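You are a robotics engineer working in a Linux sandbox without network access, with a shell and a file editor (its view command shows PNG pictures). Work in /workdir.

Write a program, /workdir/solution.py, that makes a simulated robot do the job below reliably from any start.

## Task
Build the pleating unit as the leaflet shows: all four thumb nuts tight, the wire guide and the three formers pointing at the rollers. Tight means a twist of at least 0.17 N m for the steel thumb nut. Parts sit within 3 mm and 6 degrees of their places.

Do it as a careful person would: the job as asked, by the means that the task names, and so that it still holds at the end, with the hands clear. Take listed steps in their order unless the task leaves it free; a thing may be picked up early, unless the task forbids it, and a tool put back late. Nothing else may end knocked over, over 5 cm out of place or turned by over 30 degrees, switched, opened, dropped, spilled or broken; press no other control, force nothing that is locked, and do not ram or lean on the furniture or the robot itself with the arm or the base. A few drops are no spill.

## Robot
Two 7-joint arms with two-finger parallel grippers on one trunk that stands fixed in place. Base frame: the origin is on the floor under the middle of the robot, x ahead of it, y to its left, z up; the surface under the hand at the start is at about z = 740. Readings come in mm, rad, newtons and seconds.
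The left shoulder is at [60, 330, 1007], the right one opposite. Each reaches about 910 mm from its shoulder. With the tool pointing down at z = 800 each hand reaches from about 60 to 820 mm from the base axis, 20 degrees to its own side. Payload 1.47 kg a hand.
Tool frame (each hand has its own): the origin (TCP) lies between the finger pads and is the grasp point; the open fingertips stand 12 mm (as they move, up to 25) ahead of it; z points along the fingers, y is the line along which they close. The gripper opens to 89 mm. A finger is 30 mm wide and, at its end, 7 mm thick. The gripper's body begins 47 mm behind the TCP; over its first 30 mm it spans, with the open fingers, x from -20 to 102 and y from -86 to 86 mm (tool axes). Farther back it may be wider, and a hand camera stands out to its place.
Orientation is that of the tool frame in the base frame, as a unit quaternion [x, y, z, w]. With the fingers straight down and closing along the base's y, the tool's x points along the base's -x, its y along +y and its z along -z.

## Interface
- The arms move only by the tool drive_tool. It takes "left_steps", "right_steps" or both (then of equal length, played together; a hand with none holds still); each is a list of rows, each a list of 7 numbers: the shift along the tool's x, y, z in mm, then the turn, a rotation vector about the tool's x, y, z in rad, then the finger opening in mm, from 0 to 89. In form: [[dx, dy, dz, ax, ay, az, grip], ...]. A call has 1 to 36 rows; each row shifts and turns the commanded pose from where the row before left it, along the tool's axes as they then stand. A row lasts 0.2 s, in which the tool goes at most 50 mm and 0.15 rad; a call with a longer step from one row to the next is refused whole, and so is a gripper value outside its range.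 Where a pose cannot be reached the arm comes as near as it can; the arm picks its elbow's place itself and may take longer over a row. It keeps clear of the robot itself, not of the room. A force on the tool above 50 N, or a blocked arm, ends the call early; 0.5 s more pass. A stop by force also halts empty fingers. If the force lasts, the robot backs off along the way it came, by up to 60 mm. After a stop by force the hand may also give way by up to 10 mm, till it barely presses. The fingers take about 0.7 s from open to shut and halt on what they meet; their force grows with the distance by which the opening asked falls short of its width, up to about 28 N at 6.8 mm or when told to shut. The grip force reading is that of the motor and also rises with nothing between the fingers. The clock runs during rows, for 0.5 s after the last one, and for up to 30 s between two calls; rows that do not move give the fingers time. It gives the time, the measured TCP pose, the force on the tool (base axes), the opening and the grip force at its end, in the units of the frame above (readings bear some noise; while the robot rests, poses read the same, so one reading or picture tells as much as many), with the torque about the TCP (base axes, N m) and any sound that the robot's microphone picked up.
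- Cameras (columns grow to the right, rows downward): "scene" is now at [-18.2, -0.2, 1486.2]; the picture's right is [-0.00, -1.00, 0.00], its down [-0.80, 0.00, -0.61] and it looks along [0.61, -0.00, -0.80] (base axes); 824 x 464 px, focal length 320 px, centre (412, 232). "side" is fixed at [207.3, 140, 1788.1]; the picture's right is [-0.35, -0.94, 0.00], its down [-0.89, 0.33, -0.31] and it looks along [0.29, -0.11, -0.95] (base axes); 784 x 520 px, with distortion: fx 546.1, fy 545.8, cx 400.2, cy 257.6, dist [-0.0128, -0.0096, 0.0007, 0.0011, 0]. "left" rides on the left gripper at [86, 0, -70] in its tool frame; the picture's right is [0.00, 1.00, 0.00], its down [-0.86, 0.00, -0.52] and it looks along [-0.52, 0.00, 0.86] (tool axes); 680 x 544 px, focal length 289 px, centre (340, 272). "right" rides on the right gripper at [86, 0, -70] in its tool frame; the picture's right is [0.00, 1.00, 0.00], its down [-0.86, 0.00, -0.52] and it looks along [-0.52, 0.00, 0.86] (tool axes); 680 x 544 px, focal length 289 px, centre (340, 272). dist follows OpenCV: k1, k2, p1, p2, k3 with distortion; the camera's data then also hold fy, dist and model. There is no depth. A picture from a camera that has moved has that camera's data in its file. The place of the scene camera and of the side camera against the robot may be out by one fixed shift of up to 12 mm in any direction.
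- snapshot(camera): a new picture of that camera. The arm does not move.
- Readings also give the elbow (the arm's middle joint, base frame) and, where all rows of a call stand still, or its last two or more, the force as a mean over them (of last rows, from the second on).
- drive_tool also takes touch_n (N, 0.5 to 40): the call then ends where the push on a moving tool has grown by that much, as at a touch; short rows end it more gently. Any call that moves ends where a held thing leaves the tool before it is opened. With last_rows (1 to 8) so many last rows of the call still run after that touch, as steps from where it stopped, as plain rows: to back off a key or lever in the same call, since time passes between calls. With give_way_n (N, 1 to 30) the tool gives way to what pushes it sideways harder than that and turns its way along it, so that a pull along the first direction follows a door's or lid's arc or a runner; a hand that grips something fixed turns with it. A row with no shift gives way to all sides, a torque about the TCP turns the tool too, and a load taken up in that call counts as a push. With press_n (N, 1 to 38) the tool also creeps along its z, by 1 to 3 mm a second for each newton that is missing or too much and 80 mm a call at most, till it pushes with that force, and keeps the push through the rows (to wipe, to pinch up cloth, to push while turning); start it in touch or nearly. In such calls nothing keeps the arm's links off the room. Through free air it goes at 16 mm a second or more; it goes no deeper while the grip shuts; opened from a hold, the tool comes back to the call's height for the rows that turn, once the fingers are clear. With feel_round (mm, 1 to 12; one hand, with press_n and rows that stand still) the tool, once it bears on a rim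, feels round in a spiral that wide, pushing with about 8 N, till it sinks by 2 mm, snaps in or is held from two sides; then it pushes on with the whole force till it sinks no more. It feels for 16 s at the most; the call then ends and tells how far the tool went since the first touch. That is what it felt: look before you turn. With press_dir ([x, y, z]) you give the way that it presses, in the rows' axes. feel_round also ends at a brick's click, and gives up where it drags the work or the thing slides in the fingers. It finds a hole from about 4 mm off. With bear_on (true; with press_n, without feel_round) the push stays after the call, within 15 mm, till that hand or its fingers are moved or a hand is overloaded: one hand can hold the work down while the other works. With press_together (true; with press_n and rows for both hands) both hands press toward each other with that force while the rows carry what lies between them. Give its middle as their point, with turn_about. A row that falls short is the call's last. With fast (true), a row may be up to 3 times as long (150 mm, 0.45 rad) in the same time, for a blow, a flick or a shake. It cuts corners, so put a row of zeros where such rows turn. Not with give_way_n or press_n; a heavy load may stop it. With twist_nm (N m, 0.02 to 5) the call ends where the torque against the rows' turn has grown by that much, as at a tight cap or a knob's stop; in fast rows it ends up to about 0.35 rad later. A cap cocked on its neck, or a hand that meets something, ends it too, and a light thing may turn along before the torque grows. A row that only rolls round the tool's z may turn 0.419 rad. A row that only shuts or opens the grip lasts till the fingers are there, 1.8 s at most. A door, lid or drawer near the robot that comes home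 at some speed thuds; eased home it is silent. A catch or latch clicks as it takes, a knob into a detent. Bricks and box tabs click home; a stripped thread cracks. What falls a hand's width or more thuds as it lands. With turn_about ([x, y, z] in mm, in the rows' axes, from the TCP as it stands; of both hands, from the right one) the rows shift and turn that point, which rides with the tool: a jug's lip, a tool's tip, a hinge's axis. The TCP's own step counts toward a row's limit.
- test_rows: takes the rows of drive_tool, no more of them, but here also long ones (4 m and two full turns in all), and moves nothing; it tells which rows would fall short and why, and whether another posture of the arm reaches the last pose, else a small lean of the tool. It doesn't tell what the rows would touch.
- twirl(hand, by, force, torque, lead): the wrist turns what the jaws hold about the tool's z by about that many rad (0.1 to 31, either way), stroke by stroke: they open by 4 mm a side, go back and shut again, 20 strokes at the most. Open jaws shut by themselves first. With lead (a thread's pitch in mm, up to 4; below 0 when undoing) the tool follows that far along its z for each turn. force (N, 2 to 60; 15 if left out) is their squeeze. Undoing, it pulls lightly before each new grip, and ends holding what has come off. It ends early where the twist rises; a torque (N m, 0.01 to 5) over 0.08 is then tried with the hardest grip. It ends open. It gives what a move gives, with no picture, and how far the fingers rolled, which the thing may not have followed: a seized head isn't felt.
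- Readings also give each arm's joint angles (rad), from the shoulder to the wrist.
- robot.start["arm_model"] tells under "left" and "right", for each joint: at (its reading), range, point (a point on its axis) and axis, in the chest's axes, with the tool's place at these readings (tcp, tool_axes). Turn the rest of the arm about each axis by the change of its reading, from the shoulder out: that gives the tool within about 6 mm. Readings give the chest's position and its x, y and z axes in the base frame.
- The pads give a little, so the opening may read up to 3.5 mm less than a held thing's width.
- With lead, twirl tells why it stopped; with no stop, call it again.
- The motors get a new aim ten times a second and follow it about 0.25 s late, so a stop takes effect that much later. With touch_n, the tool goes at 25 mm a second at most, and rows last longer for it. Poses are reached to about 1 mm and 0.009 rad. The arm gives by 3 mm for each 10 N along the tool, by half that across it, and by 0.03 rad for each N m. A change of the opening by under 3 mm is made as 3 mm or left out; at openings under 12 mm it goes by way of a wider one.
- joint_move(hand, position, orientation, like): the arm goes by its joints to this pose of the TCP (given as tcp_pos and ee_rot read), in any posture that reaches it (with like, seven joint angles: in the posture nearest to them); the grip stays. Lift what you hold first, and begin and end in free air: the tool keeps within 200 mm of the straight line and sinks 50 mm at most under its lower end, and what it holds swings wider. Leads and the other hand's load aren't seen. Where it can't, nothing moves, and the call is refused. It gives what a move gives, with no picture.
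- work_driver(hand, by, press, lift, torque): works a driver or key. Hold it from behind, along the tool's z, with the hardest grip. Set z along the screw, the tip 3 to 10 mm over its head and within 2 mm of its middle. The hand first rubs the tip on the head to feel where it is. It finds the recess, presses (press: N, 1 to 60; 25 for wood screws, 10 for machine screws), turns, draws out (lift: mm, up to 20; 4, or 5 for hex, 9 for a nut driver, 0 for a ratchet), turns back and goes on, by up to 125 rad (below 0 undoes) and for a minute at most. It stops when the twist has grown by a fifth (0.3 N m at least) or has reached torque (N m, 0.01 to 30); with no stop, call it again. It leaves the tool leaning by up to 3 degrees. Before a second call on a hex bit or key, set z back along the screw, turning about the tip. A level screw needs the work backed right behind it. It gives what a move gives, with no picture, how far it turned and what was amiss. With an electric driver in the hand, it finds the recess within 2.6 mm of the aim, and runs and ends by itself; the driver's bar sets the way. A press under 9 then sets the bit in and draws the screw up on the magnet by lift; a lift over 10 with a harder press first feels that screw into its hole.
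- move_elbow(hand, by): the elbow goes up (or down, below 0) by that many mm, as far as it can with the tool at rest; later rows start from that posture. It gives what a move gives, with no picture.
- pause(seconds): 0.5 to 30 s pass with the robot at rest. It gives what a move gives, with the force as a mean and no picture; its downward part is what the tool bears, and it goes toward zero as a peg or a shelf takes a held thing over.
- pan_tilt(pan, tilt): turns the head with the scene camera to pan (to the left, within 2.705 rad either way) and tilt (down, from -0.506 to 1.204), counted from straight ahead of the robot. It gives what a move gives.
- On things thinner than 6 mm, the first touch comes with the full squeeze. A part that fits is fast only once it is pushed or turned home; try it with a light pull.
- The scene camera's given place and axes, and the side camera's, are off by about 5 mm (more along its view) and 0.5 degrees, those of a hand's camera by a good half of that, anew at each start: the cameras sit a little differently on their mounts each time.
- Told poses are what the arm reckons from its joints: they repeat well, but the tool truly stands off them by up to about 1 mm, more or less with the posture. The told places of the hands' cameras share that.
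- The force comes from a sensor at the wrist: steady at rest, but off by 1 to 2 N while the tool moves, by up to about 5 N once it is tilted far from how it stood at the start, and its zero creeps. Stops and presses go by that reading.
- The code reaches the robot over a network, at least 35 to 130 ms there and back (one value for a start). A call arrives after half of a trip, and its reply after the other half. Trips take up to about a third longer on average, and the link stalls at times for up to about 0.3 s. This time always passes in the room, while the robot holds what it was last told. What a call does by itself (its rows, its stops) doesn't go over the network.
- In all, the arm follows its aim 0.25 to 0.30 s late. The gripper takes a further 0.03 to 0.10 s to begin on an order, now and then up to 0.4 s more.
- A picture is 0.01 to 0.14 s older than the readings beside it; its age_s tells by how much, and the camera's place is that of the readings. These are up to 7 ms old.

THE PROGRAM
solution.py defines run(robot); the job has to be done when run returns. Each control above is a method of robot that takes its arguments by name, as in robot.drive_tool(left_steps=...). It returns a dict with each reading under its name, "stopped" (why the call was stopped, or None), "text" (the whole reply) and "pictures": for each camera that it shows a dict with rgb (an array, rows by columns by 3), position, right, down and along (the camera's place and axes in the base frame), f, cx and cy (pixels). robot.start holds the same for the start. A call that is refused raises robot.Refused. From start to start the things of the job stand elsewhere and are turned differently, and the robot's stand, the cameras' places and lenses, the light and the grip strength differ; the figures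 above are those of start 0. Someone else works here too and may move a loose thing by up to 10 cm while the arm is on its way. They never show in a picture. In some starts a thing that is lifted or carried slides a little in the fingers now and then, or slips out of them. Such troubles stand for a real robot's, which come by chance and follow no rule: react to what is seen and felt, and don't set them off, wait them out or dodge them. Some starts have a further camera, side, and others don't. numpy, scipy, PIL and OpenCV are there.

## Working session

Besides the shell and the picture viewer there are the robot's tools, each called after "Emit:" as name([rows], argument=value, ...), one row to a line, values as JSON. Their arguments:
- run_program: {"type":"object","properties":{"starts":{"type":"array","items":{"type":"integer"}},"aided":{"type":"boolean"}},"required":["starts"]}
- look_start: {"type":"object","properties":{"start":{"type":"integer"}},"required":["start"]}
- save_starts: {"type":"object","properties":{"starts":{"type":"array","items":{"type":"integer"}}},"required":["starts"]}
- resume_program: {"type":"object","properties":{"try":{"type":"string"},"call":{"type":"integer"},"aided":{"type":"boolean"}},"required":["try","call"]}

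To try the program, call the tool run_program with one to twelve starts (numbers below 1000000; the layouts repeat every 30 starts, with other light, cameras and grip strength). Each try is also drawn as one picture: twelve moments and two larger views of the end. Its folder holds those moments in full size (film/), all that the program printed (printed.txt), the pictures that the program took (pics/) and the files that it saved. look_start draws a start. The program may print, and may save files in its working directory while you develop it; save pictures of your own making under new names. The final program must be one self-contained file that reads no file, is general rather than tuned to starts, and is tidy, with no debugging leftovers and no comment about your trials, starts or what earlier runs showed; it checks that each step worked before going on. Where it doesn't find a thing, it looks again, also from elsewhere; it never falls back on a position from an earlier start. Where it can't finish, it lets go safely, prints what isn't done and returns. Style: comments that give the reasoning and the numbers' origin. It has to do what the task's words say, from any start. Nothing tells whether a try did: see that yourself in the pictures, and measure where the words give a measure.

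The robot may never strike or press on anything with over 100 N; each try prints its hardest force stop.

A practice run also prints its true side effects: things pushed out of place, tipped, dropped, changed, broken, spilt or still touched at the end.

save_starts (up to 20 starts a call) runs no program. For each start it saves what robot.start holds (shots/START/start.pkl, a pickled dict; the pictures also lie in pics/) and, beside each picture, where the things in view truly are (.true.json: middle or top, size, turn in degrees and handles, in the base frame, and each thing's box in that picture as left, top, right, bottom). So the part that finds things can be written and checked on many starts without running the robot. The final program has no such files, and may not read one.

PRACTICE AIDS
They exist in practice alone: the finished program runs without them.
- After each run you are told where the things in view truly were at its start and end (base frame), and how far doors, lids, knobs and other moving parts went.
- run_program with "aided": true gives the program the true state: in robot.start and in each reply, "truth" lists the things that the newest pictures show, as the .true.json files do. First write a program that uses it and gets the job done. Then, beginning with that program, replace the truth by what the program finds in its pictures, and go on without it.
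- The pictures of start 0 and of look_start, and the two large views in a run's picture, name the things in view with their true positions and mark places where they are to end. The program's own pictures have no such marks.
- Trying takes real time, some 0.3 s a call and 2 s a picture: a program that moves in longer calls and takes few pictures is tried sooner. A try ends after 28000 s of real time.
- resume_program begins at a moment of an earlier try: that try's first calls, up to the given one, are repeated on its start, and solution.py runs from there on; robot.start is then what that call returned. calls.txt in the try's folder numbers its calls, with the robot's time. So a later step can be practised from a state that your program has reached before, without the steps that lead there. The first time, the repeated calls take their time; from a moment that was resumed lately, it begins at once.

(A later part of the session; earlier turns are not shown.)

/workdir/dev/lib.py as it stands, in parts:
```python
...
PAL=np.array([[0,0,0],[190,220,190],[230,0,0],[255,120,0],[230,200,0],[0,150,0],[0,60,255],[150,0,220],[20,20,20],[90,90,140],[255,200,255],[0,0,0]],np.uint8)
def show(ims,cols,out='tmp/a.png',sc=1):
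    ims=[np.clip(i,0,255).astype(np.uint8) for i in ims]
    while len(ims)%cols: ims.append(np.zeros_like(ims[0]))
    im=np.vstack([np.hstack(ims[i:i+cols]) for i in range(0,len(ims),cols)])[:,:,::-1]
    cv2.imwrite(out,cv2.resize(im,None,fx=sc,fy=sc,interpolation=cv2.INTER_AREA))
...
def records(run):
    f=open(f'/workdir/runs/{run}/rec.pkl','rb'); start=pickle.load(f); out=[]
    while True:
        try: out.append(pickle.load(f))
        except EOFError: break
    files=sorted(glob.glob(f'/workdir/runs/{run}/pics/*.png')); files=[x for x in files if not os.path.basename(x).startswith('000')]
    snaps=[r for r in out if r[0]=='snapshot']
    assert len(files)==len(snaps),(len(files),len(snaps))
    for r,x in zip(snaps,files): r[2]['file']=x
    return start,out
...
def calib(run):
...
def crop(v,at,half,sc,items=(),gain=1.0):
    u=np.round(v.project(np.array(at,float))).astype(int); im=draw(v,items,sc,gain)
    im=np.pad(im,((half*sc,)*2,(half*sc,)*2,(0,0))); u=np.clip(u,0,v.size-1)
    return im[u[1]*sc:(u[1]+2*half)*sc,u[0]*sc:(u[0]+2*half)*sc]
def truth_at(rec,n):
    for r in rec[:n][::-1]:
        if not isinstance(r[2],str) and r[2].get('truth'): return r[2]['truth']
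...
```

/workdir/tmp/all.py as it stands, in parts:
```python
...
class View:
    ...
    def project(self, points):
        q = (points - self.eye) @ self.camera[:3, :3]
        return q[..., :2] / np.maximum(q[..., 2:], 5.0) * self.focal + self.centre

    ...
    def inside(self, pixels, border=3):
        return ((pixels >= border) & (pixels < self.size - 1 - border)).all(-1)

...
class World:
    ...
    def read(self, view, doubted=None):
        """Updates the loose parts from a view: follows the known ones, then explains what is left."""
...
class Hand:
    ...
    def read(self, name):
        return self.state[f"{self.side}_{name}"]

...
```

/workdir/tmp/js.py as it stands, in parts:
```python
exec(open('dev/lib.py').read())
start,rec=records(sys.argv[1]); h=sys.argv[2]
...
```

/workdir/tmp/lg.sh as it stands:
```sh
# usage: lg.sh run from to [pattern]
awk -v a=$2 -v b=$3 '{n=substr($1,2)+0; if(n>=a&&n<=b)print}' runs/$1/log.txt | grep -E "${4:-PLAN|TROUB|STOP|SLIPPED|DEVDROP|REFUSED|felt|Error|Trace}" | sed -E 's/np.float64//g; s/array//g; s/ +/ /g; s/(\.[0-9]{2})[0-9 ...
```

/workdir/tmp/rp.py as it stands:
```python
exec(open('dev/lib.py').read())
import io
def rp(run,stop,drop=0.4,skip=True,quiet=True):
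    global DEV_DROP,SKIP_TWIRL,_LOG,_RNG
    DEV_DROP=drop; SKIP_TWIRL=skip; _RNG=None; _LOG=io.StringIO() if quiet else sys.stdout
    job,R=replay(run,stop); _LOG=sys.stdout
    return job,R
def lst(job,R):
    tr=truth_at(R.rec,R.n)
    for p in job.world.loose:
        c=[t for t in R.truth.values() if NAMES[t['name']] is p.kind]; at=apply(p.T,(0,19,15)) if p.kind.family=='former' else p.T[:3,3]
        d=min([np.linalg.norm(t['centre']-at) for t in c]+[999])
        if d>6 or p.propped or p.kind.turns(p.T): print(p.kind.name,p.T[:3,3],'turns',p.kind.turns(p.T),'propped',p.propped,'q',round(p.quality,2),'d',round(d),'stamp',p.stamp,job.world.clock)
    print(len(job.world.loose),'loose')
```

Emit:
run_program(starts=[27,10,14,16], aided=true)

```text
start 27: the program ran to its end; ended at 1381 s after 906 calls; force stops 0; side effects: none; picture: runs/016_start27/film.png
truly, at the start (base frame, mm): gold saddle middle [780.0, 4.0, 751.0], turned -22.0 degrees; gold saddle middle [409.0, -220.0, 751.0], turned -55.0 degrees; bare metal roller middle [676.0, 386.0, 764.0], turned -121.0 degrees; black saddle middle [514.0, 16.0, 756.0], turned 49.0 degrees; black saddle middle [668.0, -424.0, 756.0], turned 73.0 degrees; red rubber roller middle [846.0, 402.0, 756.0], turned 88.0 degrees; blue saddle middle [501.0, 281.0, 748.0], turned -136.0 degrees; blue saddle middle [525.0, -344.0, 748.0], turned 80.0 degrees; orange wire guide middle [740.0, -308.0, 761.0], turned 11.0 degrees; yellow pleat former middle [677.0, -134.0, 758.0], turned 94.0 degrees; green pleat former middle [746.0, -370.0, 756.0], turned 92.0 degrees; purple pleat former middle [783.0, -92.0, 755.0], turned -111.0 degrees; steel thumb nut middle [564.0, -162.0, 747.0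], turned -88.0 degrees; steel thumb nut middle [662.0, -217.0, 747.0], turned 19.0 degrees; steel thumb nut middle [583.0, -210.0, 747.0], turned 176.0 degrees; steel thumb nut middle [520.0, -259.0, 747.0], turned 41.0 degrees
truly, at the end (base frame, mm): gold saddle middle [687.0, 162.0, 765.0], turned -90.0 degrees; gold saddle middle [687.0, -62.0, 765.0], turned -90.0 degrees; bare metal roller middle [688.0, 50.0, 775.0], turned 90.0 degrees; black saddle middle [688.0, -63.0, 792.0], turned -90.0 degrees; black saddle middle [687.0, 162.0, 792.0], turned 90.0 degrees; red rubber roller middle [687.0, 50.0, 808.0], turned -90.0 degrees; blue saddle middle [687.0, 162.0, 816.0], turned -90.0 degrees; blue saddle middle [687.0, -62.0, 816.0], turned 90.0 degrees; orange wire guide middle [621.0, 116.0, 775.0], turned -90.0 degrees; yellow pleat former middle [621.0, 73.0, 772.0], turned -90.0 degrees; green pleat former middle [621.0, 28.0, 770.0], turned -90.0 degrees; purple pleat former middle [621.0, -15.0, 769.0], turned -90.0 degrees; steel thumb nut middle [662.0, -62.0, 839.0], turned -106.0 degrees; steel thumb nut middle [714.0, -62.0, 839.0], turned 5.0 degrees; steel thumb nut middle [713.0, 162.0, 839.0], turned -164.0 degrees; steel thumb nut middle [661.0, 162.0, 839.0], turned 102.0 degrees

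start 10: the program ran to its end; ended at 1152 s after 750 calls; force stops 0; side effects: none; picture: runs/016_start10/film.png
truly, at the start (base frame, mm): gold saddle middle [418.0, 25.0, 751.0], turned 34.0 degrees; gold saddle middle [519.0, -163.0, 751.0], turned -11.0 degrees; bare metal roller middle [481.0, 392.0, 756.0], turned -52.0 degrees; black saddle middle [365.0, 184.0, 756.0], turned -125.0 degrees; black saddle middle [438.0, -94.0, 756.0], turned -118.0 degrees; red rubber roller middle [687.0, 439.0, 764.0], turned -83.0 degrees; blue saddle middle [732.0, 262.0, 748.0], turned -33.0 degrees; blue saddle middle [391.0, -322.0, 748.0], turned 137.0 degrees; orange wire guide middle [694.0, -234.0, 761.0], turned -103.0 degrees; yellow pleat former middle [758.0, -5.0, 758.0], turned 159.0 degrees; green pleat former middle [780.0, -276.0, 756.0], turned -127.0 degrees; purple pleat former middle [735.0, -161.0, 755.0], turned 95.0 degrees; steel thumb nut middle [552.0, -81.0, 747.0], turned -70.0 degrees; steel thumb nut middle [615.0, -133.0, 747.0], turned 150.0 degrees; steel thumb nut middle [587.0, -247.0, 747.0], turned -74.0 degrees; steel thumb nut middle [641.0, -303.0, 747.0], turned -123.0 degrees
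truly, at the end (base frame, mm): gold saddle middle [638.0, 212.0, 765.0], turned 90.0 degrees; gold saddle middle [638.0, -12.0, 765.0], turned 90.0 degrees; bare metal roller middle [638.0, 99.0, 775.0], turned -90.0 degrees; black saddle middle [638.0, 212.0, 792.0], turned -90.0 degrees; black saddle middle [638.0, -12.0, 792.0], turned -90.0 degrees; red rubber roller middle [638.0, 100.0, 808.0], turned -90.0 degrees; blue saddle middle [638.0, 213.0, 816.0], turned -90.0 degrees; blue saddle middle [638.0, -11.0, 816.0], turned 90.0 degrees; orange wire guide middle [571.0, 166.0, 775.0], turned -90.0 degrees; yellow pleat former middle [571.0, 122.0, 772.0], turned -90.0 degrees; green pleat former middle [570.0, 79.0, 770.0], turned -89.0 degrees; purple pleat former middle [570.0, 34.0, 769.0], turned -90.0 degrees; steel thumb nut middle [612.0, 212.0, 839.0], turned -27.0 degrees; steel thumb nut middle [664.0, 212.0, 839.0], turned 157.0 degrees; steel thumb nut middle [664.0, -12.0, 839.0], turned -90.0 degrees; steel thumb nut middle [612.0, -12.0, 839.0], turned -136.0 degrees

start 14: the program ran to its end; ended at 2177 s after 1330 calls; force stops 0; side effects: none; picture: runs/016_start14/film.png
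truly, at the start (base frame, mm): gold saddle middle [475.0, 306.0, 751.0], turned -42.0 degrees; gold saddle middle [751.0, -460.0, 751.0], turned -110.0 degrees; bare metal roller middle [667.0, 287.0, 764.0], turned -84.0 degrees; black saddle middle [565.0, 239.0, 756.0], turned -151.0 degrees; black saddle middle [802.0, -382.0, 756.0], turned 71.0 degrees; red rubber roller middle [735.0, 295.0, 764.0], turned -84.0 degrees; blue saddle middle [574.0, 320.0, 748.0], turned 51.0 degrees; blue saddle middle [489.0, -163.0, 748.0], turned -170.0 degrees; orange wire guide middle [613.0, -335.0, 761.0], turned -73.0 degrees; yellow pleat former middle [776.0, -176.0, 758.0], turned -53.0 degrees; green pleat former middle [879.0, -183.0, 756.0], turned 34.0 degrees; purple pleat former middle [683.0, -172.0, 755.0], turned -78.0 degrees; steel thumb nut middle [537.0, -81.0, 747.0], turned 69.0 degrees; steel thumb nut middle [543.0, -150.0, 747.0], turned -100.0 degrees; steel thumb nut middle [584.0, -284.0, 747.0], turned -85.0 degrees; steel thumb nut middle [626.0, -261.0, 747.0], turned -86.0 degrees
truly, at the end (base frame, mm): gold saddle middle [688.0, 112.0, 765.0], turned -90.0 degrees; gold saddle middle [688.0, -112.0, 765.0], turned 91.0 degrees; bare metal roller middle [688.0, 0.0, 775.0], turned -90.0 degrees; black saddle middle [688.0, 113.0, 792.0], turned 90.0 degrees; black saddle middle [688.0, -112.0, 792.0], turned 90.0 degrees; red rubber roller middle [688.0, 0.0, 808.0], turned -90.0 degrees; blue saddle middle [688.0, -112.0, 816.0], turned -90.0 degrees; blue saddle middle [688.0, 113.0, 816.0], turned -90.0 degrees; orange wire guide middle [613.0, -335.0, 761.0], turned -73.0 degrees; yellow pleat former middle [776.0, -176.0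, 758.0], turned -53.0 degrees; green pleat former middle [402.0, -30.0, 771.0], turned -90.0 degrees; purple pleat former middle [621.0, -66.0, 769.0], turned -90.0 degrees; steel thumb nut middle [714.0, 112.0, 839.0], turned -164.0 degrees; steel thumb nut middle [662.0, -112.0, 839.0], turned -12.0 degrees; steel thumb nut middle [714.0, -112.0, 839.0], turned -85.0 degrees; steel thumb nut middle [662.0, 112.0, 839.0], turned 31.0 degrees
Not finished: the green former could not be fitted. Not fitted: green former, yellow former, orange wire guide.

start 16: the program ran to its end; ended at 1912 s after 1182 calls; force stops 0; side effects: none; picture: runs/016_start16/film.png
truly, at the start (base frame, mm): gold saddle middle [511.0, 119.0, 751.0], turned 133.0 degrees; gold saddle middle [411.0, -92.0, 751.0], turned -134.0 degrees; bare metal roller middle [674.0, 381.0, 764.0], turned -93.0 degrees; black saddle middle [505.0, 390.0, 756.0], turned 8.0 degrees; black saddle middle [782.0, -393.0, 756.0], turned -162.0 degrees; red rubber roller middle [742.0, 378.0, 764.0], turned -93.0 degrees; blue saddle middle [819.0, 331.0, 748.0], turned -126.0 degrees; blue saddle middle [787.0, -46.0, 748.0], turned -8.0 degrees; orange wire guide middle [643.0, -199.0, 761.0], turned -51.0 degrees; yellow pleat former middle [617.0, -135.0, 758.0], turned -78.0 degrees; green pleat former middle [816.0, -294.0, 756.0], turned 4.0 degrees; purple pleat former middle [753.0, -216.0, 755.0], turned -87.0 degrees; steel thumb nut middle [424.0, -25.0, 747.0], turned -168.0 degrees; steel thumb nut middle [508.0, -116.0, 747.0], turned 137.0 degrees; steel thumb nut middle [566.0, -259.0, 747.0], turned -70.0 degrees; steel thumb nut middle [567.0, -349.0,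 747.0], turned -61.0 degrees
truly, at the end (base frame, mm): gold saddle middle [689.0, -62.0, 765.0], turned 91.0 degrees; gold saddle middle [687.0, 162.0, 765.0], turned -90.0 degrees; bare metal roller middle [688.0, 51.0, 775.0], turned 90.0 degrees; black saddle middle [688.0, 163.0, 792.0], turned 90.0 degrees; black saddle middle [688.0, -62.0, 792.0], turned -90.0 degrees; red rubber roller middle [688.0, 51.0, 808.0], turned 90.0 degrees; blue saddle middle [688.0, 162.0, 816.0], turned -90.0 degrees; blue saddle middle [688.0, -62.0, 816.0], turned -90.0 degrees; orange wire guide middle [621.0, 116.0, 775.0], turned -90.0 degrees; yellow pleat former middle [621.0, 72.0, 772.0], turned -90.0 degrees; green pleat former middle [621.0, 28.0, 770.0], turned -90.0 degrees; purple pleat former middle [620.0, -16.0, 769.0], turned -90.0 degrees; steel thumb nut middle [714.0, 162.0, 839.0], turned 17.0 degrees; steel thumb nut middle [662.0, 162.0, 839.0], turned -179.0 degrees; steel thumb nut middle [714.0, -62.0, 839.0], turned 49.0 degrees; steel thumb nut middle [662.0, -62.0, 839.0], turned -20.0 degrees
```

```bash
cd /workdir && for s in 27 10 14 16; do echo == $s; grep -c PLAN runs/016_start$s/log.txt; grep -E "TROUB|UNMAN|WOUND|REFUSED|NOPLAN|felt|SLIPPED" runs/016_start$s/log.txt | sed -E 's/^\[[0-9]+ t=[0-9]+\] //; s/\[.*//; s/-?[0-9.]+/#/g' | sort | uniq -c | sort -rn | cut -c1-140; done; tmp/lg.sh 016_start14 1000 1400 'PLAN|TROUB|STOP|SLIPPED|DEVDROP|UNMAN|WOUND|again' 190 | tail -75
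```

```text
== 27
38
      8 TROUBLE dev drop
      2 WOUND left 
      1 WOUND right 
      1 UNMANAGED right 
      1 REFUSED joint_move it found no way there; nothing moved
== 10
34
      6 TROUBLE the fingers did not close properly on the thumb nut
      6 TROUBLE dev drop
      1 WOUND right 
      1 TROUBLE the fingers did not close properly on the red roller
== 14
71
      9 TROUBLE dev drop
      6 WOUND left 
      3 TROUBLE the thumb nut slipped out of the fingers
      2 WOUND right 
      2 TROUBLE the green former slipped out of the fingers
      2 TROUBLE the fingers did not close properly on the green former
      2 SLIPPED 
      1 UNMANAGED right 
      1 TROUBLE the right hand can't get down to the thumb nut
      1 TROUBLE the gold saddle slipped out of the fingers
      1 TROUBLE the black saddle slipped out of the fingers
      1 REFUSED joint_move it found no way there; nothing moved
== 16
62
     32 TROUBLE the fingers did not close properly on the thumb nut
      5 TROUBLE dev drop
      1 TROUBLE the thumb nut slipped out of the fingers
      1 TROUBLE the left hand can't get down to the thumb nut
[1005 t=1588] PLAN thumb nut [518. 72. 752.] turns 1.0 q 0.82 right w 24.0 open 42.0 lean 0.0 G [ 0. -16.1 2. ] cost 0.87 -> [516. 69. 768.] drop 0
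[1008 t=1592] again [-0.33 -0.17 0. ] 0.04 0.87 False True
[1026 t=1616] PLAN thumb nut [516. 75. 752.] turns 1.0 q 0.86 left w 24.0 open 42.0 lean 52.5 G [ 0. -18.99 15.25] cost 4.37 -> [518. 51. 771.] drop 8.6
[1032 t=1633] again [-1.06 0.19 0. ] 0.01 0.81 False True
[1033 t=1633] PLAN thumb nut [515. 75. 752.] turns 1.0 q 0.81 right w 24.0 open 42.0 lean 0.0 G [ 0. -16.1 2. ] cost 0.72 -> [516. 69. 768.] drop 0
[1038 t=1647] again [ 0.83 -0.06 0. ] 0.01 0.9 False True
[1056 t=1669] PLAN thumb nut [518. 70. 752.] turns 1.0 q 0.87 left w 24.0 open 42.0 lean 52.5 G [ 0. -18.99 15.25] cost 4.37 -> [518. 51. 771.] drop 8.6
[1061 t=1682] again [-0.99 -0.01 0. ] 0.07 0.8 False True
[1062 t=1682] PLAN thumb nut [517. 70. 752.] turns 1.0 q 0.8 right w 24.0 open 42.0 lean 0.0 G [ 0. -16.1 2. ] cost 0.73 -> [516. 69. 768.] drop 0
[1067 t=1696] again [1.07 0.12 0. ] 0.08 0.84 False True
[1085 t=1720] PLAN thumb nut [518. 69. 752.] turns 1.0 q 0.85 left w 24.0 open 42.0 lean 52.5 G [ 0. -18.99 15.25] cost 4.37 -> [518. 51. 771.] drop 8.6
[1090 t=1733] again [-1.05 -0.49 0. ] 0.03 0.77 False True
[1108 t=1762] PLAN thumb nut [518. 71. 747.] turns 0.0 q 0.8 left w 24.0 open 42.0 lean 0.0 G [ 0. 0. 21.1] cost 0.45 -> far left thumb nut drop 0
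[1108 t=1762] WOUND left [-2.02, -1.06, 2.51, 0.82, 0.03, 1.78, -0.91] -0.72
[1114 t=1776] again [ 0.03 -0. 0. ] 0.0 0.85 False True
[1145 t=1821] PLAN purple former [ 664. -178. 740.] turns 0.0 q 0.91 right w 23.6 open 41.6 lean 15.0 G [ 0. -12.89 35.06] cost 1.18 -> purple former drop 0
[1150 t=1831] again [0.2 0.55 0. ] 0.0 0.91 False True
[1169 t=1856] PLAN green former [ 889. -200. 740.] turns 0.0 q 0.72 right w 23.6 open 41.6 lean 36.77 G [-7.26 4.93 46.04] cost 9.53 -> [417. -14. 786.] drop 0
[1172 t=1861] again [-0.01 -1.05 0. ] 0.01 0.84 False True
[1178 t=1870] STOP drive_tool stopped in row 5 (right hand): the held thing left the tool; the commanded pose is now the measured one
[1178 t=1870] TROUBLE the green former slipped out of the fingers
[1181 t=1873] PLAN green former [ 872. -157. 752.] turns 2.0 q 0.84 right w 34.0 open 41.0 lean 30.0 G [-25.61 22.87 15.5 ] cost 4.5 -> [393. -17. 777.] drop 0
[1184 t=1880] again [0.25 0.43 0. ] 0.01 0.86 False True
[1202 t=1906] PLAN green former [420. -4. 752.] turns 1.0 q 0.82 right w 23.6 open 41.6 lean 22.5 G [ 0. 28.58 27.34] cost 1.79 -> [418. -34. 767.] drop 0
[1202 t=1906] WOUND right [-1.75, 0.57, 2.22, 2.83, -0.63, 0.26, -0.01] -0.5
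[1208 t=1921] again [-0.35 0.19 0. ] 1.57 0.83 False True
[1208 t=1921] PLAN green former [419. -4. 752.] turns 2.0 q 0.83 left w 34.0 open 52.0 lean 30.0 G [-20.41 19.87 15.5 ] cost 3.67 -> [402. 15. 772.] drop 0
[1213 t=1933] again [-0.09 -0.24 0. ] 0.01 0.86 False True
[1220 t=1942] TROUBLE the fingers did not close properly on the green former
[1223 t=1946] PLAN green former [420. -4. 752.] turns 2.0 q 0.85 left w 34.0 open 52.0 lean 30.0 G [-20.41 19.87 15.5 ] cost 5.67 -> [402. 15. 772.] drop 0
[1223 t=1946] WOUND left [-1.09, -0.78, 1.95, 1.73, 0.23, 1.29, -1.27] -0.95
[1228 t=1957] again [-0.1 0.09 0. ] 0.0 0.87 False True
[1235 t=1967] TROUBLE the fingers did not close properly on the green former
[1238 t=1970] PLAN green former [421. -5. 752.] turns 2.0 q 0.86 left w 34.0 open 52.0 lean 30.0 G [-20.41 19.87 15.5 ] cost 7.68 -> [402. 15. 772.] drop 0
[1238 t=1970] WOUND left [-1.11, -0.74, 1.97, 1.74, 0.20, 1.28, -1.26] -0.96
[1243 t=1981] again [-0.17 0.33 0. ] 0.0 0.85 False True
[1252 t=1994] STOP drive_tool stopped in row 11 (left hand): the held thing left the tool; the commanded pose is now the measured one
[1252 t=1994] TROUBLE the green former slipped out of the fingers
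[1255 t=1996] PLAN green former [ 397. -116. 752.] turns 2.0 q 0.85 right w 34.0 open 52.0 lean 22.5 G [22.18 16.76 15.5 ] cost 3.5 -> [402. -52. 769.] drop 0
[1261 t=2014] again [-0.85 0.38 0. ] 0.01 0.84 False True
[1280 t=2048] PLAN green former [419. -29. 752.] turns 1.0 q 0.91 left w 23.6 open 41.6 lean 22.5 G [ 0. 28.58 27.34] cost 1.87 -> [418. 24. 767.] drop 0
[1293 t=2072] PLAN green former [418. -31. 752.] turns 1.0 q 0.89 right w 23.6 open 41.6 lean 22.5 G [ 0. 28.58 27.34] cost 1.89 -> [418. -34. 767.] drop 0
[1305 t=2102] PLAN green former [411. -41. 752.] turns 2.0 q 0.79 left w 34.0 open 52.0 lean 30.0 G [-20.41 19.87 15.5 ] cost 3.68 -> [402. -10. 772.] drop 0
[1309 t=2116] again [ 7.59 12.38 0. ] 1.68 0.86 False True
[1309 t=2116] PLAN green former [419. -29. 752.] turns 1.0 q 0.86 left w 23.6 open 41.6 lean 22.5 G [ 0. 28.58 27.34] cost 3.86 -> [418. 24. 767.] drop 0
[1309 t=2116] WOUND left [-1.17, -0.7, 2.13, 1.67, 0.09, 1.27, -1.21] -0.99
[1323 t=2158] PLAN green former [418. -31. 752.] turns 2.0 q 0.79 left w 34.0 open 52.0 lean 67.5 G [16.76 22.18 15.5 ] cost 5.66 -> [425. -27. 774.] drop 0
[1328 t=2173] again [0.44 1.32 0. ] 1.57 0.88 False True
```

```bash
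cd /workdir && grep -n -B4 "did not close" runs/016_start10/log.txt | sed -E 's/np.float64//g; s/array//g; s/ +/ /g; s/^[0-9]+[-:]//' | cut -c1-200 | head -48; echo; grep -B5 "did not close" runs/016_start16/log.txt | sed -E 's/np.float64//g; s/array//g; s/ +/ /g' | cut -c1-200 | head -30; grep "gripped thumb" runs/016_start16/log.txt | cut -c1-60 | tr '\n' ';' | sed 's/gripped thumb nut//g'
```

```text
[176 t=273] again [0.87 0.18 0. ] 0.0 0.89 False True
[181 t=280] gripped red roller 31.7 32.0 [-0.09 -0.62 -0.4 ] [0.8, -1.6, -0.1]
[182 t=280] fit 0.42 0.97
[182 t=280] hold [ 1.36 -0.05 0.42] [ 0.02 -7.19 -0.55] 0.42 | est-true [-0.46 1.3 -0.01] yaw -83.0 tilt 0
[183 t=282] TROUBLE the fingers did not close properly on the red roller
--
[406 t=602] again [-0.59 -0.7 0. ] 0.0 0.77 False True
[411 t=610] gripped thumb nut 24.1 24.0 [ 0.22 -0.66 -0.2 ] [-0.1, -0.5, 0.3]
[412 t=610] fit 0.79 0.14
[412 t=610] hold [ 0.56 0.07 -0.06] [ 0.01 -0.38 0. ] 0.44 | est-true [ 0.18 -0.29 0.18] yaw 154.0 tilt 0
[413 t=611] TROUBLE the fingers did not close properly on the thumb nut
--
[421 t=629] again [0.45 1.06 0. ] 0.0 0.72 False True
[426 t=636] gripped thumb nut 24.1 24.0 [-0.35 0.65 -0.2 ] [-0.1, 0.3, 0.6]
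[427 t=636] fit 0.79 0.14
[427 t=636] hold [ 2.12 0.12 -0.15] [-0.02 1.23 -0. ] 0.44 | est-true [-0.26 -0.3 0.97] yaw 154.0 tilt 0
[428 t=637] TROUBLE the fingers did not close properly on the thumb nut
--
[436 t=657] again [-0.34 -0.7 0. ] 0.0 0.74 False True
[441 t=664] gripped thumb nut 24.1 24.0 [0.69 0.14 0.3 ] [-0.4, -0.1, 0.7]
[442 t=664] fit 0.83 0.14
[442 t=664] hold [ 0.62 0.04 -0.06] [ 0.01 0.13 -0. ] 0.44 | est-true [ 0.15 -0.4 0.18] yaw 154.0 tilt 0
[443 t=666] TROUBLE the fingers did not close properly on the thumb nut
--
[451 t=686] again [0.39 0.64 0. ] 0.0 0.72 False True
[456 t=693] gripped thumb nut 24.1 24.0 [0.34 0.33 0.3 ] [-0.6, 0.2, 0.1]
[457 t=693] fit 0.83 0.15
[457 t=693] hold [ 0.58 0.18 -0.02] [ 0.03 -0.76 0. ] 0.45 | est-true [-0.18 0.13 0.25] yaw 155.0 tilt 0
[458 t=694] TROUBLE the fingers did not close properly on the thumb nut
--
[466 t=715] again [-0.12 -1.09 0. ] 0.0 0.72 False True
[471 t=723] gripped thumb nut 24.1 24.0 [ 0.15 -0.62 -0.4 ] [0.0, -0.3, 1.0]
[472 t=723] fit 0.81 0.14
[472 t=723] hold [ 0.03 0.03 -0.14] [ 0.01 -0.72 0. ] 0.44 | est-true [ 0.05 -1.36 0.65] yaw 155.0 tilt 0
[473 t=724] TROUBLE the fingers did not close properly on the thumb nut
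--
[481 t=745] again [0.15 0.84 0. ] 0.0 0.7 False True
[486 t=752] gripped thumb nut 24.1 24.0 [-0.17 0.47 -0.1 ] [-0.3, 0.2, 0.4]
[487 t=752] fit 0.83 0.14
[487 t=752] hold [0.83 0.21 0.02] [ 0.03 -2.68 0. ] 0.44 | est-true [ 0.29 -0.16 -0.11] yaw 155.0 tilt 0
[488 t=754] TROUBLE the fingers did not close properly on the thumb nut

[427 t=639] again [-253.21 100.85 0. ] 3.14 0.8 False False
[427 t=639] again [0.18 0.05 0. ] 0.0 0.84 False True
[432 t=647] gripped thumb nut 23.2 24.0 [-0.22 -0.72 -0.2 ] [0.0, 0.8, 1.0]
[433 t=647] fit 0.36 0.87
[433 t=647] hold [0.26 0.11 0.1 ] [-0. 1.66 0. ] 0.36 | est-true [-0.01 0.05 -0. ] yaw -62.0 tilt 0
[434 t=648] TROUBLE the fingers did not close properly on the thumb nut
--
[440 t=661] again [-253.39 100.8 0. ] 3.14 0.8 False False
[440 t=661] again [-0.74 0.01 0. ] 0.0 0.87 False True
[445 t=668] gripped thumb nut 23.2 24.0 [-0.08 -0.43 -0.1 ] [0.4, 1.1, 0.4]
[446 t=668] fit 0.85 0.13
[446 t=668] hold [ 0.39 0.25 -0.03] [ 0.08 -2.36 -0. ] 0.43 | est-true [ 0.28 -0.28 0.04] yaw -62.0 tilt 0
[447 t=669] TROUBLE the fingers did not close properly on the thumb nut
--
[453 t=683] again [-252.75 100.89 0. ] 3.14 0.8 False False
[453 t=683] again [ 0.44 -0.07 0. ] 0.0 0.83 False True
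[458 t=691] gripped thumb nut 23.2 24.0 [ 0.86 -0.3 -0.5 ] [-0.2, 0.9, 1.0]
[459 t=691] fit 0.39 0.87
[459 t=691] hold [0.55 0.12 0.18] [-0. 1.28 0. ] 0.39 | est-true [ 0.18 0.25 -0.09] yaw -62.0 tilt 0
[460 t=692] TROUBLE the fingers did not close properly on the thumb nut
--
[466 t=706] again [-253.18 100.97 0. ] 3.14 0.8 False False
[466 t=706] again [-0.56 0. 0. ] 0.0 0.9 False True
[471 t=714] gripped thumb nut 23.2 24.0 [-0. -0.15 0.2 ] [0.0, 0.9, 1.0]
[472 t=714] fit 0.74 0.11
[472 t=714] hold [0.58 0.23 0.11] [ 0.1 -2.46 -0. ] 0.41 | est-true [-0.02 -0.65 0.2 ] yaw -62.0 tilt 0
[473 t=715] TROUBLE the fingers did not close properly on the thumb nut
--
[479 t=730] again [-252.73 100.87 0. ] 3.14 0.8 False False
[479 t=730] again [0.3 0.04 0. ] 0.0 0.87 False True
[366 t=562]  24.0 24.0 [-0.04 -0.17 -0.5 ] ;[379 t=577]  24.0 24.0 [-0.   -0.12 -0.2 ] ;[402 t=609]  24.0 24.0 [-0.22  0.36  0.6 ] ;[417 t=626]  23.6 24.0 [-0.5   0.42  0.3 ] ;[432 t=647]  23.2 24.0 [-0.22 -0.72 -0.2 ] ;[445 t=668]  23.2 24.0 [-0.08 -0.43 -0.1 ] ;[458 t=691]  23.2 24.0 [ 0.86 -0.3  -0.5 ] ;[471 t=714]  23.2 24.0 [-0.   -0.15  0.2 ] ;[484 t=736]  23.2 24.0 [-0.27 -0.41  0.8 ] ;[497 t=760]  23.2 24.0 [-0.   -0.15  0.4 ] ;[510 t=784]  23.2 24.0 [ 0.55 -0.05 -0.2 ] ;[523 t=808]  23.2 24.0 [0.52 0.32 0.4 ] [0.;[536 t=832]  23.2 24.0 [0.85 0.05 0.  ] [0.;[549 t=855]  23.2 24.0 [-0.16 -0.57 -0.9 ] ;[562 t=879]  23.2 24.0 [0.38 0.11 0.1 ] [0.;[575 t=904]  23.2 24.0 [ 0.11  0.23 -0.1 ] ;[588 t=928]  23.2 24.0 [0.16 0.28 0.2 ] [0.;[601 t=953]  23.2 24.0 [ 0.26 -0.12  0.1 ] ;[614 t=977]  23.2 24.0 [ 0.34 -0.1  -0.2 ] ;[627 t=1002]  23.2 24.0 [0.02 0.17 0.2 ] [0;[640 t=1028]  23.2 24.0 [ 0.52 -0.07  0.3 ];[653 t=1054]  23.2 24.0 [ 0.09 -0.41  0.  ];[666 t=1079]  23.2 24.0 [ 0.06 -0.19  0.2 ];[679 t=1105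]  23.2 24.0 [ 0.73 -0.01  0.  ];[692 t=1131]  23.2 24.0 [ 0.07  0.08 -0.2 ];[705 t=1157]  23.2 24.0 [-0.14  0.07  0.8 ];[718 t=1183]  23.2 24.0 [0.43 0.2  0.3 ] [0;[731 t=1209]  23.2 24.0 [-0.48  0.04 -0.1 ];[744 t=1235]  23.2 24.0 [-0.2   0.13 -0.2 ];[757 t=1261]  23.2 24.0 [0.49 0.22 0.6 ] [0;[770 t=1287]  23.2 24.0 [ 0.11 -0.25  0.1 ];[783 t=1312]  23.2 24.0 [ 0.29 -0.57 -0.2 ];[796 t=1339]  23.2 24.0 [-0.21  0.15 -0.1 ];[809 t=1366]  23.2 24.0 [0.18 0.02 0.2 ] [0;[822 t=1393]  23.2 24.0 [ 0.53 -0.07  0.  ];[835 t=1419]  23.2 24.0 [-0.29  0.24  0.  ];[848 t=1440]  24.0 24.0 [0.27 0.47 0.09] [0;[869 t=1468]  24.0 24.0 [ 0.15  0.21 -0.1 ];[884 t=1486]  23.6 24.0 [-0.22  0.54 -0.2 ];[918 t=1536]  23.2 24.0 [-0.3  -0.57 -0.15];[939 t=1569]  23.6 24.0 [-0.04 -0.05  0.1 ];[954 t=1586]  23.6 24.0 [-0.34 -0.61 -0.5 ];[977 t=1617]  23.2 24.0 [-0.14 -0.23 -0.04];[1005 t=1662]  23.2 24.0 [ 0.43 -0.66  0.15;[1026 t=1693]  23.2 24.0 [-0.05 -0.65  0.3 ;
```

```bash
cd /workdir && cat > tmp/k22.py <<'EOF'
exec(open('tmp/rp.py').read())
ims=[]
for run,ns in (('016_start10',(412,182)),('016_start16',(433,446,367))):
    job,V,rec=calib(run)
    for n in ns:
        v=V[n](); im=cv2.imread(f'runs/{run}/fit{n:03d}.jpg')[:,:,::-1]
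        x0,y0,w=(265,215,150) if n!=182 else (140,50,400)
        ims.append(np.vstack([cv2.resize(im[2*y0:2*(y0+w),2*x0:2*(x0+w)],(300,300),interpolation=3),cv2.resize(v.rgb[y0:y0+w,x0:x0+w]*1.3,(300,300),interpolation=2),cv2.resize(PAL[v.paint][y0:y0+w,x0:x0+w],(300,300),interpolation=0)]))
show(ims,5)
EOF
python tmp/k22.py
```

```text
(no output)
```

View /workdir/tmp/a.png

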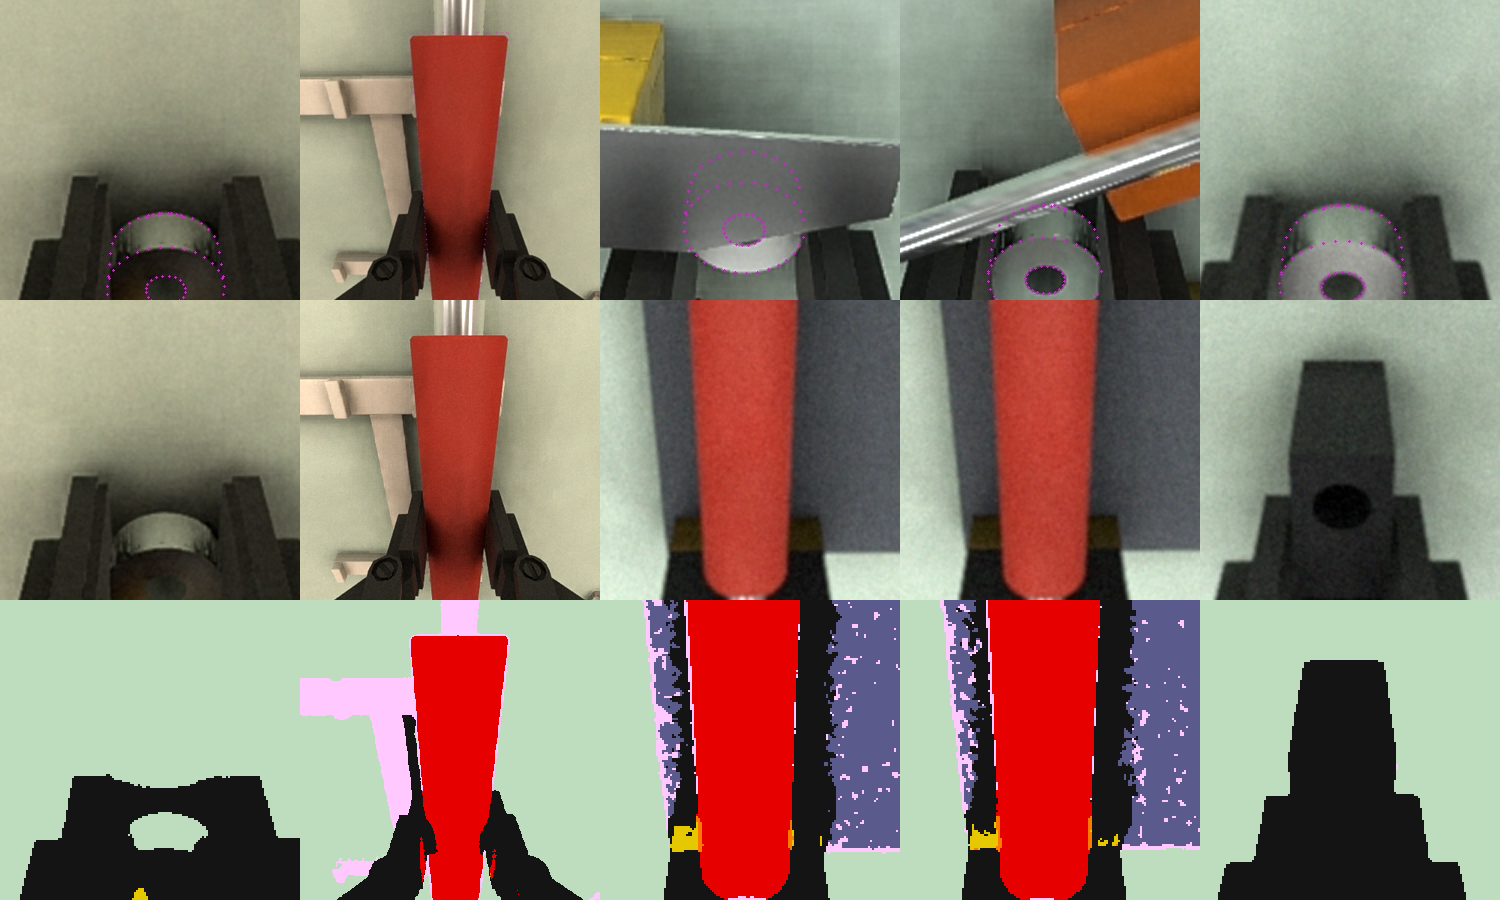

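```bash
cd /workdir && python - <<'EOF'
s=open('dev/lib.py').read()
s=s.replace("files=sorted(glob.glob(f'/workdir/runs/{run}/pics/*.png'))","files=sorted(glob.glob(f'/workdir/runs/{run}/pics/*.png'),key=lambda x:int(os.path.basename(x).split('_')[0]))")
open('dev/lib.py','w').write(s)
EOF
grep -h -A1 "  fit " runs/01[346]_*/log.txt | grep -v '^--' | paste - - | grep hold | awk '{print $4,$5}' > tmp/fits.txt; python - <<'EOF'
import glob,re,numpy as np,collections
D=collections.defaultdict(list)
for f in glob.glob('/workdir/runs/01[346]_*/log.txt'):
    L=open(f).read().split('\n'); kind=None
    for a,b in zip(L,L[1:]):
        if ' PLAN ' in a: kind=' '.join(a.split()[3:5])
        if '  fit ' in a: D[kind,b.split()[2]].append([float(x) for x in a.split()[3:5]])
for k,v in sorted(D.items()):
    v=np.array(v); print(k,len(v),'support',np.percentile(v[:,0],[0,5,20,50]).round(2),'right',np.percentile(v[:,1],[0,5,20,50]).round(2))
EOF
python -c "
import cv2; cv2.imwrite('tmp/a.png',cv2.imread('runs/016_start10/fit182.jpg')[:950,400:960])"
```

```text
('bare roller', 'hold') 22 support [0.62 0.69 0.8  0.84] right [0.86 0.87 0.9  0.93]
('bare roller', 'seat') 10 support [0.82 0.82 0.88 0.89] right [0.97 0.97 0.98 0.99]
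('black saddle', 'hold') 65 support [0.73 0.77 0.87 0.93] right [0.64 0.8  0.88 0.96]
('black saddle', 'seat') 20 support [0.81 0.87 0.88 0.93] right [0.53 0.53 0.54 0.56]
('blue saddle', 'hold') 60 support [0.76 0.81 0.89 0.92] right [0.49 0.72 0.84 0.93]
('blue saddle', 'seat') 21 support [0.9  0.9  0.93 0.96] right [0.71 0.76 0.77 0.78]
('gold saddle', 'hold') 67 support [0.78 0.86 0.91 0.95] right [0.73 0.82 0.91 0.94]
('gold saddle', 'seat') 22 support [0.89 0.93 0.96 0.98] right [0.54 0.55 0.57 0.58]
('green former', 'hold') 26 support [0.63 0.64 0.74 0.81] right [0.12 0.2  0.74 0.95]
('green former', 'seat') 8 support [0.81 0.82 0.85 0.88] right [0.85 0.85 0.86 0.88]
('orange wire', 'hold') 23 support [0.4  0.59 0.62 0.81] right [0.66 0.67 0.7  0.82]
('orange wire', 'seat') 6 support [0.72 0.75 0.84 0.88] right [0.76 0.76 0.76 0.85]
('purple former', 'hold') 18 support [0.73 0.74 0.77 0.84] right [0.89 0.9  0.94 0.97]
('purple former', 'seat') 9 support [0.77 0.78 0.84 0.91] right [0.93 0.93 0.94 0.94]
('red roller', 'hold') 29 support [0.42 0.74 0.8  0.85] right [0.96 0.97 0.97 0.98]
('red roller', 'seat') 13 support [0.79 0.8  0.81 0.84] right [0.98 0.99 0.99 0.99]
('thumb nut', 'hold') 179 support [0.   0.32 0.78 0.84] right [0.   0.09 0.52 0.86]
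('thumb nut', 'seat') 36 support [0.85 0.88 0.93 0.96] right [0.79 0.8  0.82 0.9 ]
('yellow former', 'hold') 16 support [0.69 0.73 0.79 0.85] right [0.84 0.87 0.95 0.96]
('yellow former', 'seat') 6 support [0.77 0.79 0.85 0.88] right [0.91 0.91 0.91 0.92]
```

View /workdir/tmp/a.png

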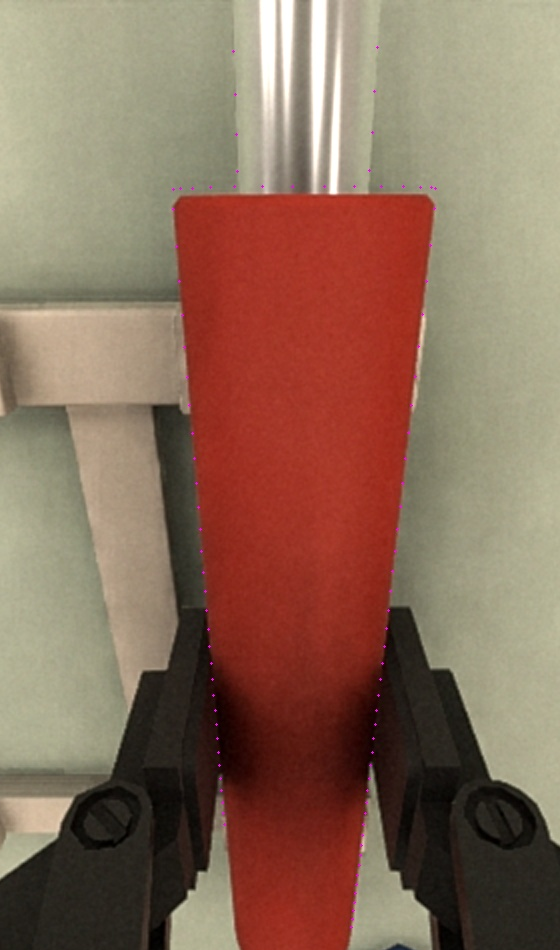

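```bash
cd /workdir && tmp/lg.sh 016_start14 1169 1256 'gripped|hold|STOP' 190; grep -h -A8 -E "PLAN.*(former|guide|saddle).* turns 0.0 .*cost ([4-9]|1[0-9])\.[0-9]+ -> \[" runs/01[346]_*/log.txt | grep -E "PLAN|gripped|TROUB" | sed -E 's/ +/ /g' | cut -c1-170 | head -40; cat > tmp/k23.py <<'EOF'
exec(open('tmp/rp.py').read())
job,V,rec=calib('016_start14'); ims=[]
for n in [n for n in sorted(V) if 1170<n<1330]:
    v=V[n](); tr=[t for t in truth_at(rec,n) if 'green' in t['name']]
    if not tr: continue
    t=tr[0]; u=v.project(np.array(t['centre'],float))
    if not v.inside(u) or np.linalg.norm(v.eye-t['centre'])>330: continue
    im=crop(v,t['centre'],70,2,gain=1.2).copy(); cv2.putText(im,f"{n} {t['centre'][2]:.0f} y{t['yaw']:.0f} t{t['tilt']}",(3,15),0,.5,(255,0,0),1); ims.append(im)
show(ims,6)
EOF
python tmp/k23.py
```

```text
[1177 t=1868] gripped green former 26.4 23.6 [ 1.29 -2.03 -1.55] [-1.0, 2.1, 4.2]
[1178 t=1870] STOP drive_tool stopped in row 5 (right hand): the held thing left the tool; the commanded pose is now the measured one
[1189 t=1887] gripped green former 32.4 34.0 [-0.36 -0.51 -0.67] [-0.1, 1.6, 0.8]
[1190 t=1887] hold [0.3 0.41 0.07] [ 0.22 -8.27 -0.07] 0.69 | est-true [-0.12 -1.16 -0.39] yaw 94.0 tilt 90
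[1218 t=1941] gripped green former 32.4 34.0 [-0.41 -0.22 -0.21] [-0.1, 0.2, 0.1]
[1219 t=1941] hold [-0.85 -0.39 0.35] [ 0.33 2.77 -0.06] 0.42 | est-true [ 0.86 1.15 -0.05] yaw -35.0 tilt 90
[1233 t=1966] gripped green former 32.4 34.0 [-0.56 -0.2 0.22] [-0.2, 0.2, -0.1]
[1234 t=1966] hold [-0.61 -0.25 0.22] [ 0.37 -3.75 -0.13] 0.49 | est-true [ 0.05 0.54 -0.08] yaw 50.0 tilt 90
[1248 t=1989] gripped green former 32.4 34.0 [-0.55 -0.37 -0.14] [0.0, 0.4, 0.0]
[1249 t=1989] hold [-0.03 -0.32 -0.26] [-0.03 -5.01 0.08] 0.54 | est-true [ 0.94 -0.23 -0.09] yaw 62.0 tilt 90
[1252 t=1994] STOP drive_tool stopped in row 11 (left hand): the held thing left the tool; the commanded pose is now the measured one
[312 t=558] PLAN purple former [726. -4. 740.] turns 0.0 q 0.91 right w 24.0 open 42.0 lean 16.71 G [ 2.48 7.39 41.59] cost 5.48 -> [371. 32. 782.] drop 0
[319 t=579] gripped purple former 25.4 24.0 [0.52 0.52 0.2 ] [0.8, 0.7, -0.7]
[331 t=603] PLAN purple former [365. 27. 740.] turns 0.0 q 0.84 right w 24.0 open 42.0 lean 0.0 G [ 0. 0. 35.1] cost 0.03 -> purple former drop 0
[338 t=618] gripped purple former 24.2 24.0 [-0.25 0.1 -0.1 ] [0.1, 0.7, -0.6]
[406 t=739] PLAN orange wire guide [ 885. -177. 740.] turns 0.0 q 0.84 right w 24.0 open 35.0 lean 30.83 G [ 2.48 -16.81 47.21] cost 6.11 -> [359. 86. 787.] drop 0
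[413 t=757] gripped orange wire guide 25.4 24.0 [-0.65 -0.79 -0.03] [-0.3, -0.7, -1.1]
[422 t=773] PLAN orange wire guide [366. 102. 740.] turns 0.0 q 0.8 right w 24.0 open 42.0 lean 0.0 G [ 0. 0. 43.3] cost 0.02 -> orange wire guide drop 0
[428 t=782] gripped orange wire guide 24.2 24.0 [-0.05 -0.25 -0.1 ] [-0.1, 0.7, -0.7]
[325 t=599] PLAN green former [ 806. -315. 740.] turns 0.0 q 0.77 right w 24.0 open 42.0 lean 7.45 G [-2.48 0. 42.94] cost 5.01 -> [363. 21. 783.] drop 0
[331 t=611] gripped green former 24.8 24.0 [ 0.62 0.94 -0.64] [-0.5, 0.5, 2.5]
[343 t=634] PLAN green former [365. 20. 740.] turns 0.0 q 0.81 right w 24.0 open 42.0 lean 0.0 G [ 0. 0. 38.1] cost 0.03 -> green former drop 0
[350 t=649] gripped green former 24.1 24.0 [-0.45 -0.1 0.4 ] [0.0, 0.4, 0.6]
[42 t=94] PLAN gold saddle [780. 4. 751.] turns 0.0 q 0.93 right w 16.0 open 27.0 lean 30.0 G [ 0. -9.51 23.53] cost 5.2 -> [500. -75. 775.] drop 0
[48 t=108] gripped gold saddle 16.0 16.0 [-0.53 0.28 0.42] [0.4, 0.0, -0.9]
[58 t=124] PLAN gold saddle [493. -79. 751.] turns 0.0 q 0.96 right w 16.0 open 34.0 lean 0.0 G [ 0. 0. 23.1] cost 0.85 -> right gold saddle drop 8
[64 t=135] gripped gold saddle 16.0 16.0 [ 0.26 -0.19 0. ] [-0.5, -0.6, 0.4]
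[617 t=1164] PLAN yellow former [ 697. -133. 740.] turns 0.0 q 0.9 right w 23.6 open 34.6 lean 14.9 G [-4.91 0. 45.46] cost 5.93 -> [420. 41. 785.] drop 0
[624 t=1182] gripped yellow former 26.8 23.6 [-0.19 -0.69 0.04] [0.5, -0.8, 0.0]
[633 t=1196] PLAN yellow former [417. 44. 740.] turns 0.0 q 0.85 right w 23.6 open 41.6 lean 0.0 G [ 0. 0. 41.1] cost 0.04 -> yellow former drop 0
[639 t=1204] gripped yellow former 24.0 23.6 [-0.38 0.27 0.7 ] [0.8, -1.0, 0.1]
[1169 t=1856] PLAN green former [ 889. -200. 740.] turns 0.0 q 0.72 right w 23.6 open 41.6 lean 36.77 G [-7.26 4.93 46.04] cost 9.53 -> [417. -14. 786.] drop 0
[1177 t=1868] gripped green former 26.4 23.6 [ 1.29 -2.03 -1.55] [-1.0, 2.1, 4.2]
[1178 t=1870] TROUBLE the green former slipped out of the fingers
[1181 t=1873] PLAN green former [ 872. -157. 752.] turns 2.0 q 0.84 right w 34.0 open 41.0 lean 30.0 G [-25.61 22.87 15.5 ] cost 4.5 -> [393. -17. 777.] drop 0
[1189 t=1887] gripped green former 32.4 34.0 [-0.36 -0.51 -0.67] [-0.1, 1.6, 0.8]
[1075 t=1754] PLAN green former [ 817. -313. 740.] turns 0.0 q 0.9 right w 23.6 open 41.6 lean 14.9 G [-4.91 0. 42.46] cost 6.14 -> [420. 16. 782.] drop 0
[1083 t=1767] gripped green former 26.8 23.6 [-0.26 0.2 -0.1 ] [0.1, 2.1, 0.2]
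[1095 t=1787] PLAN green former [419. 20. 740.] turns 0.0 q 0.85 left w 23.6 open 41.6 lean 0.0 G [ 0. 0. 38.1] cost 0.29 -> green former drop 0
[1105 t=1802] gripped green former 24.4 23.6 [0.4 0. 0.3] [0.7, -0.2, 1.0]
[84 t=133] PLAN gold saddle [780. 4. 751.] turns 0.0 q 0.93 right w 16.0 open 27.0 lean 30.0 G [ 0. -9.51 23.53] cost 5.2 -> [497. 128. 775.] drop 0
[92 t=147] gripped gold saddle 16.0 16.0 [-0.21 -0.45 0.03] [0.5, 0.2, -0.7]
[105 t=164] PLAN gold saddle [493. 121. 751.] turns 0.0 q 0.95 left w 16.0 open 34.0 lean 0.0 G [ 0. 0. 23.1] cost 1.07 -> left gold saddle drop 8
[116 t=187] gripped gold saddle 16.0 16.0 [-0.45 -0.1 0.7 ] [0.1, -0.5, 0.2]
```

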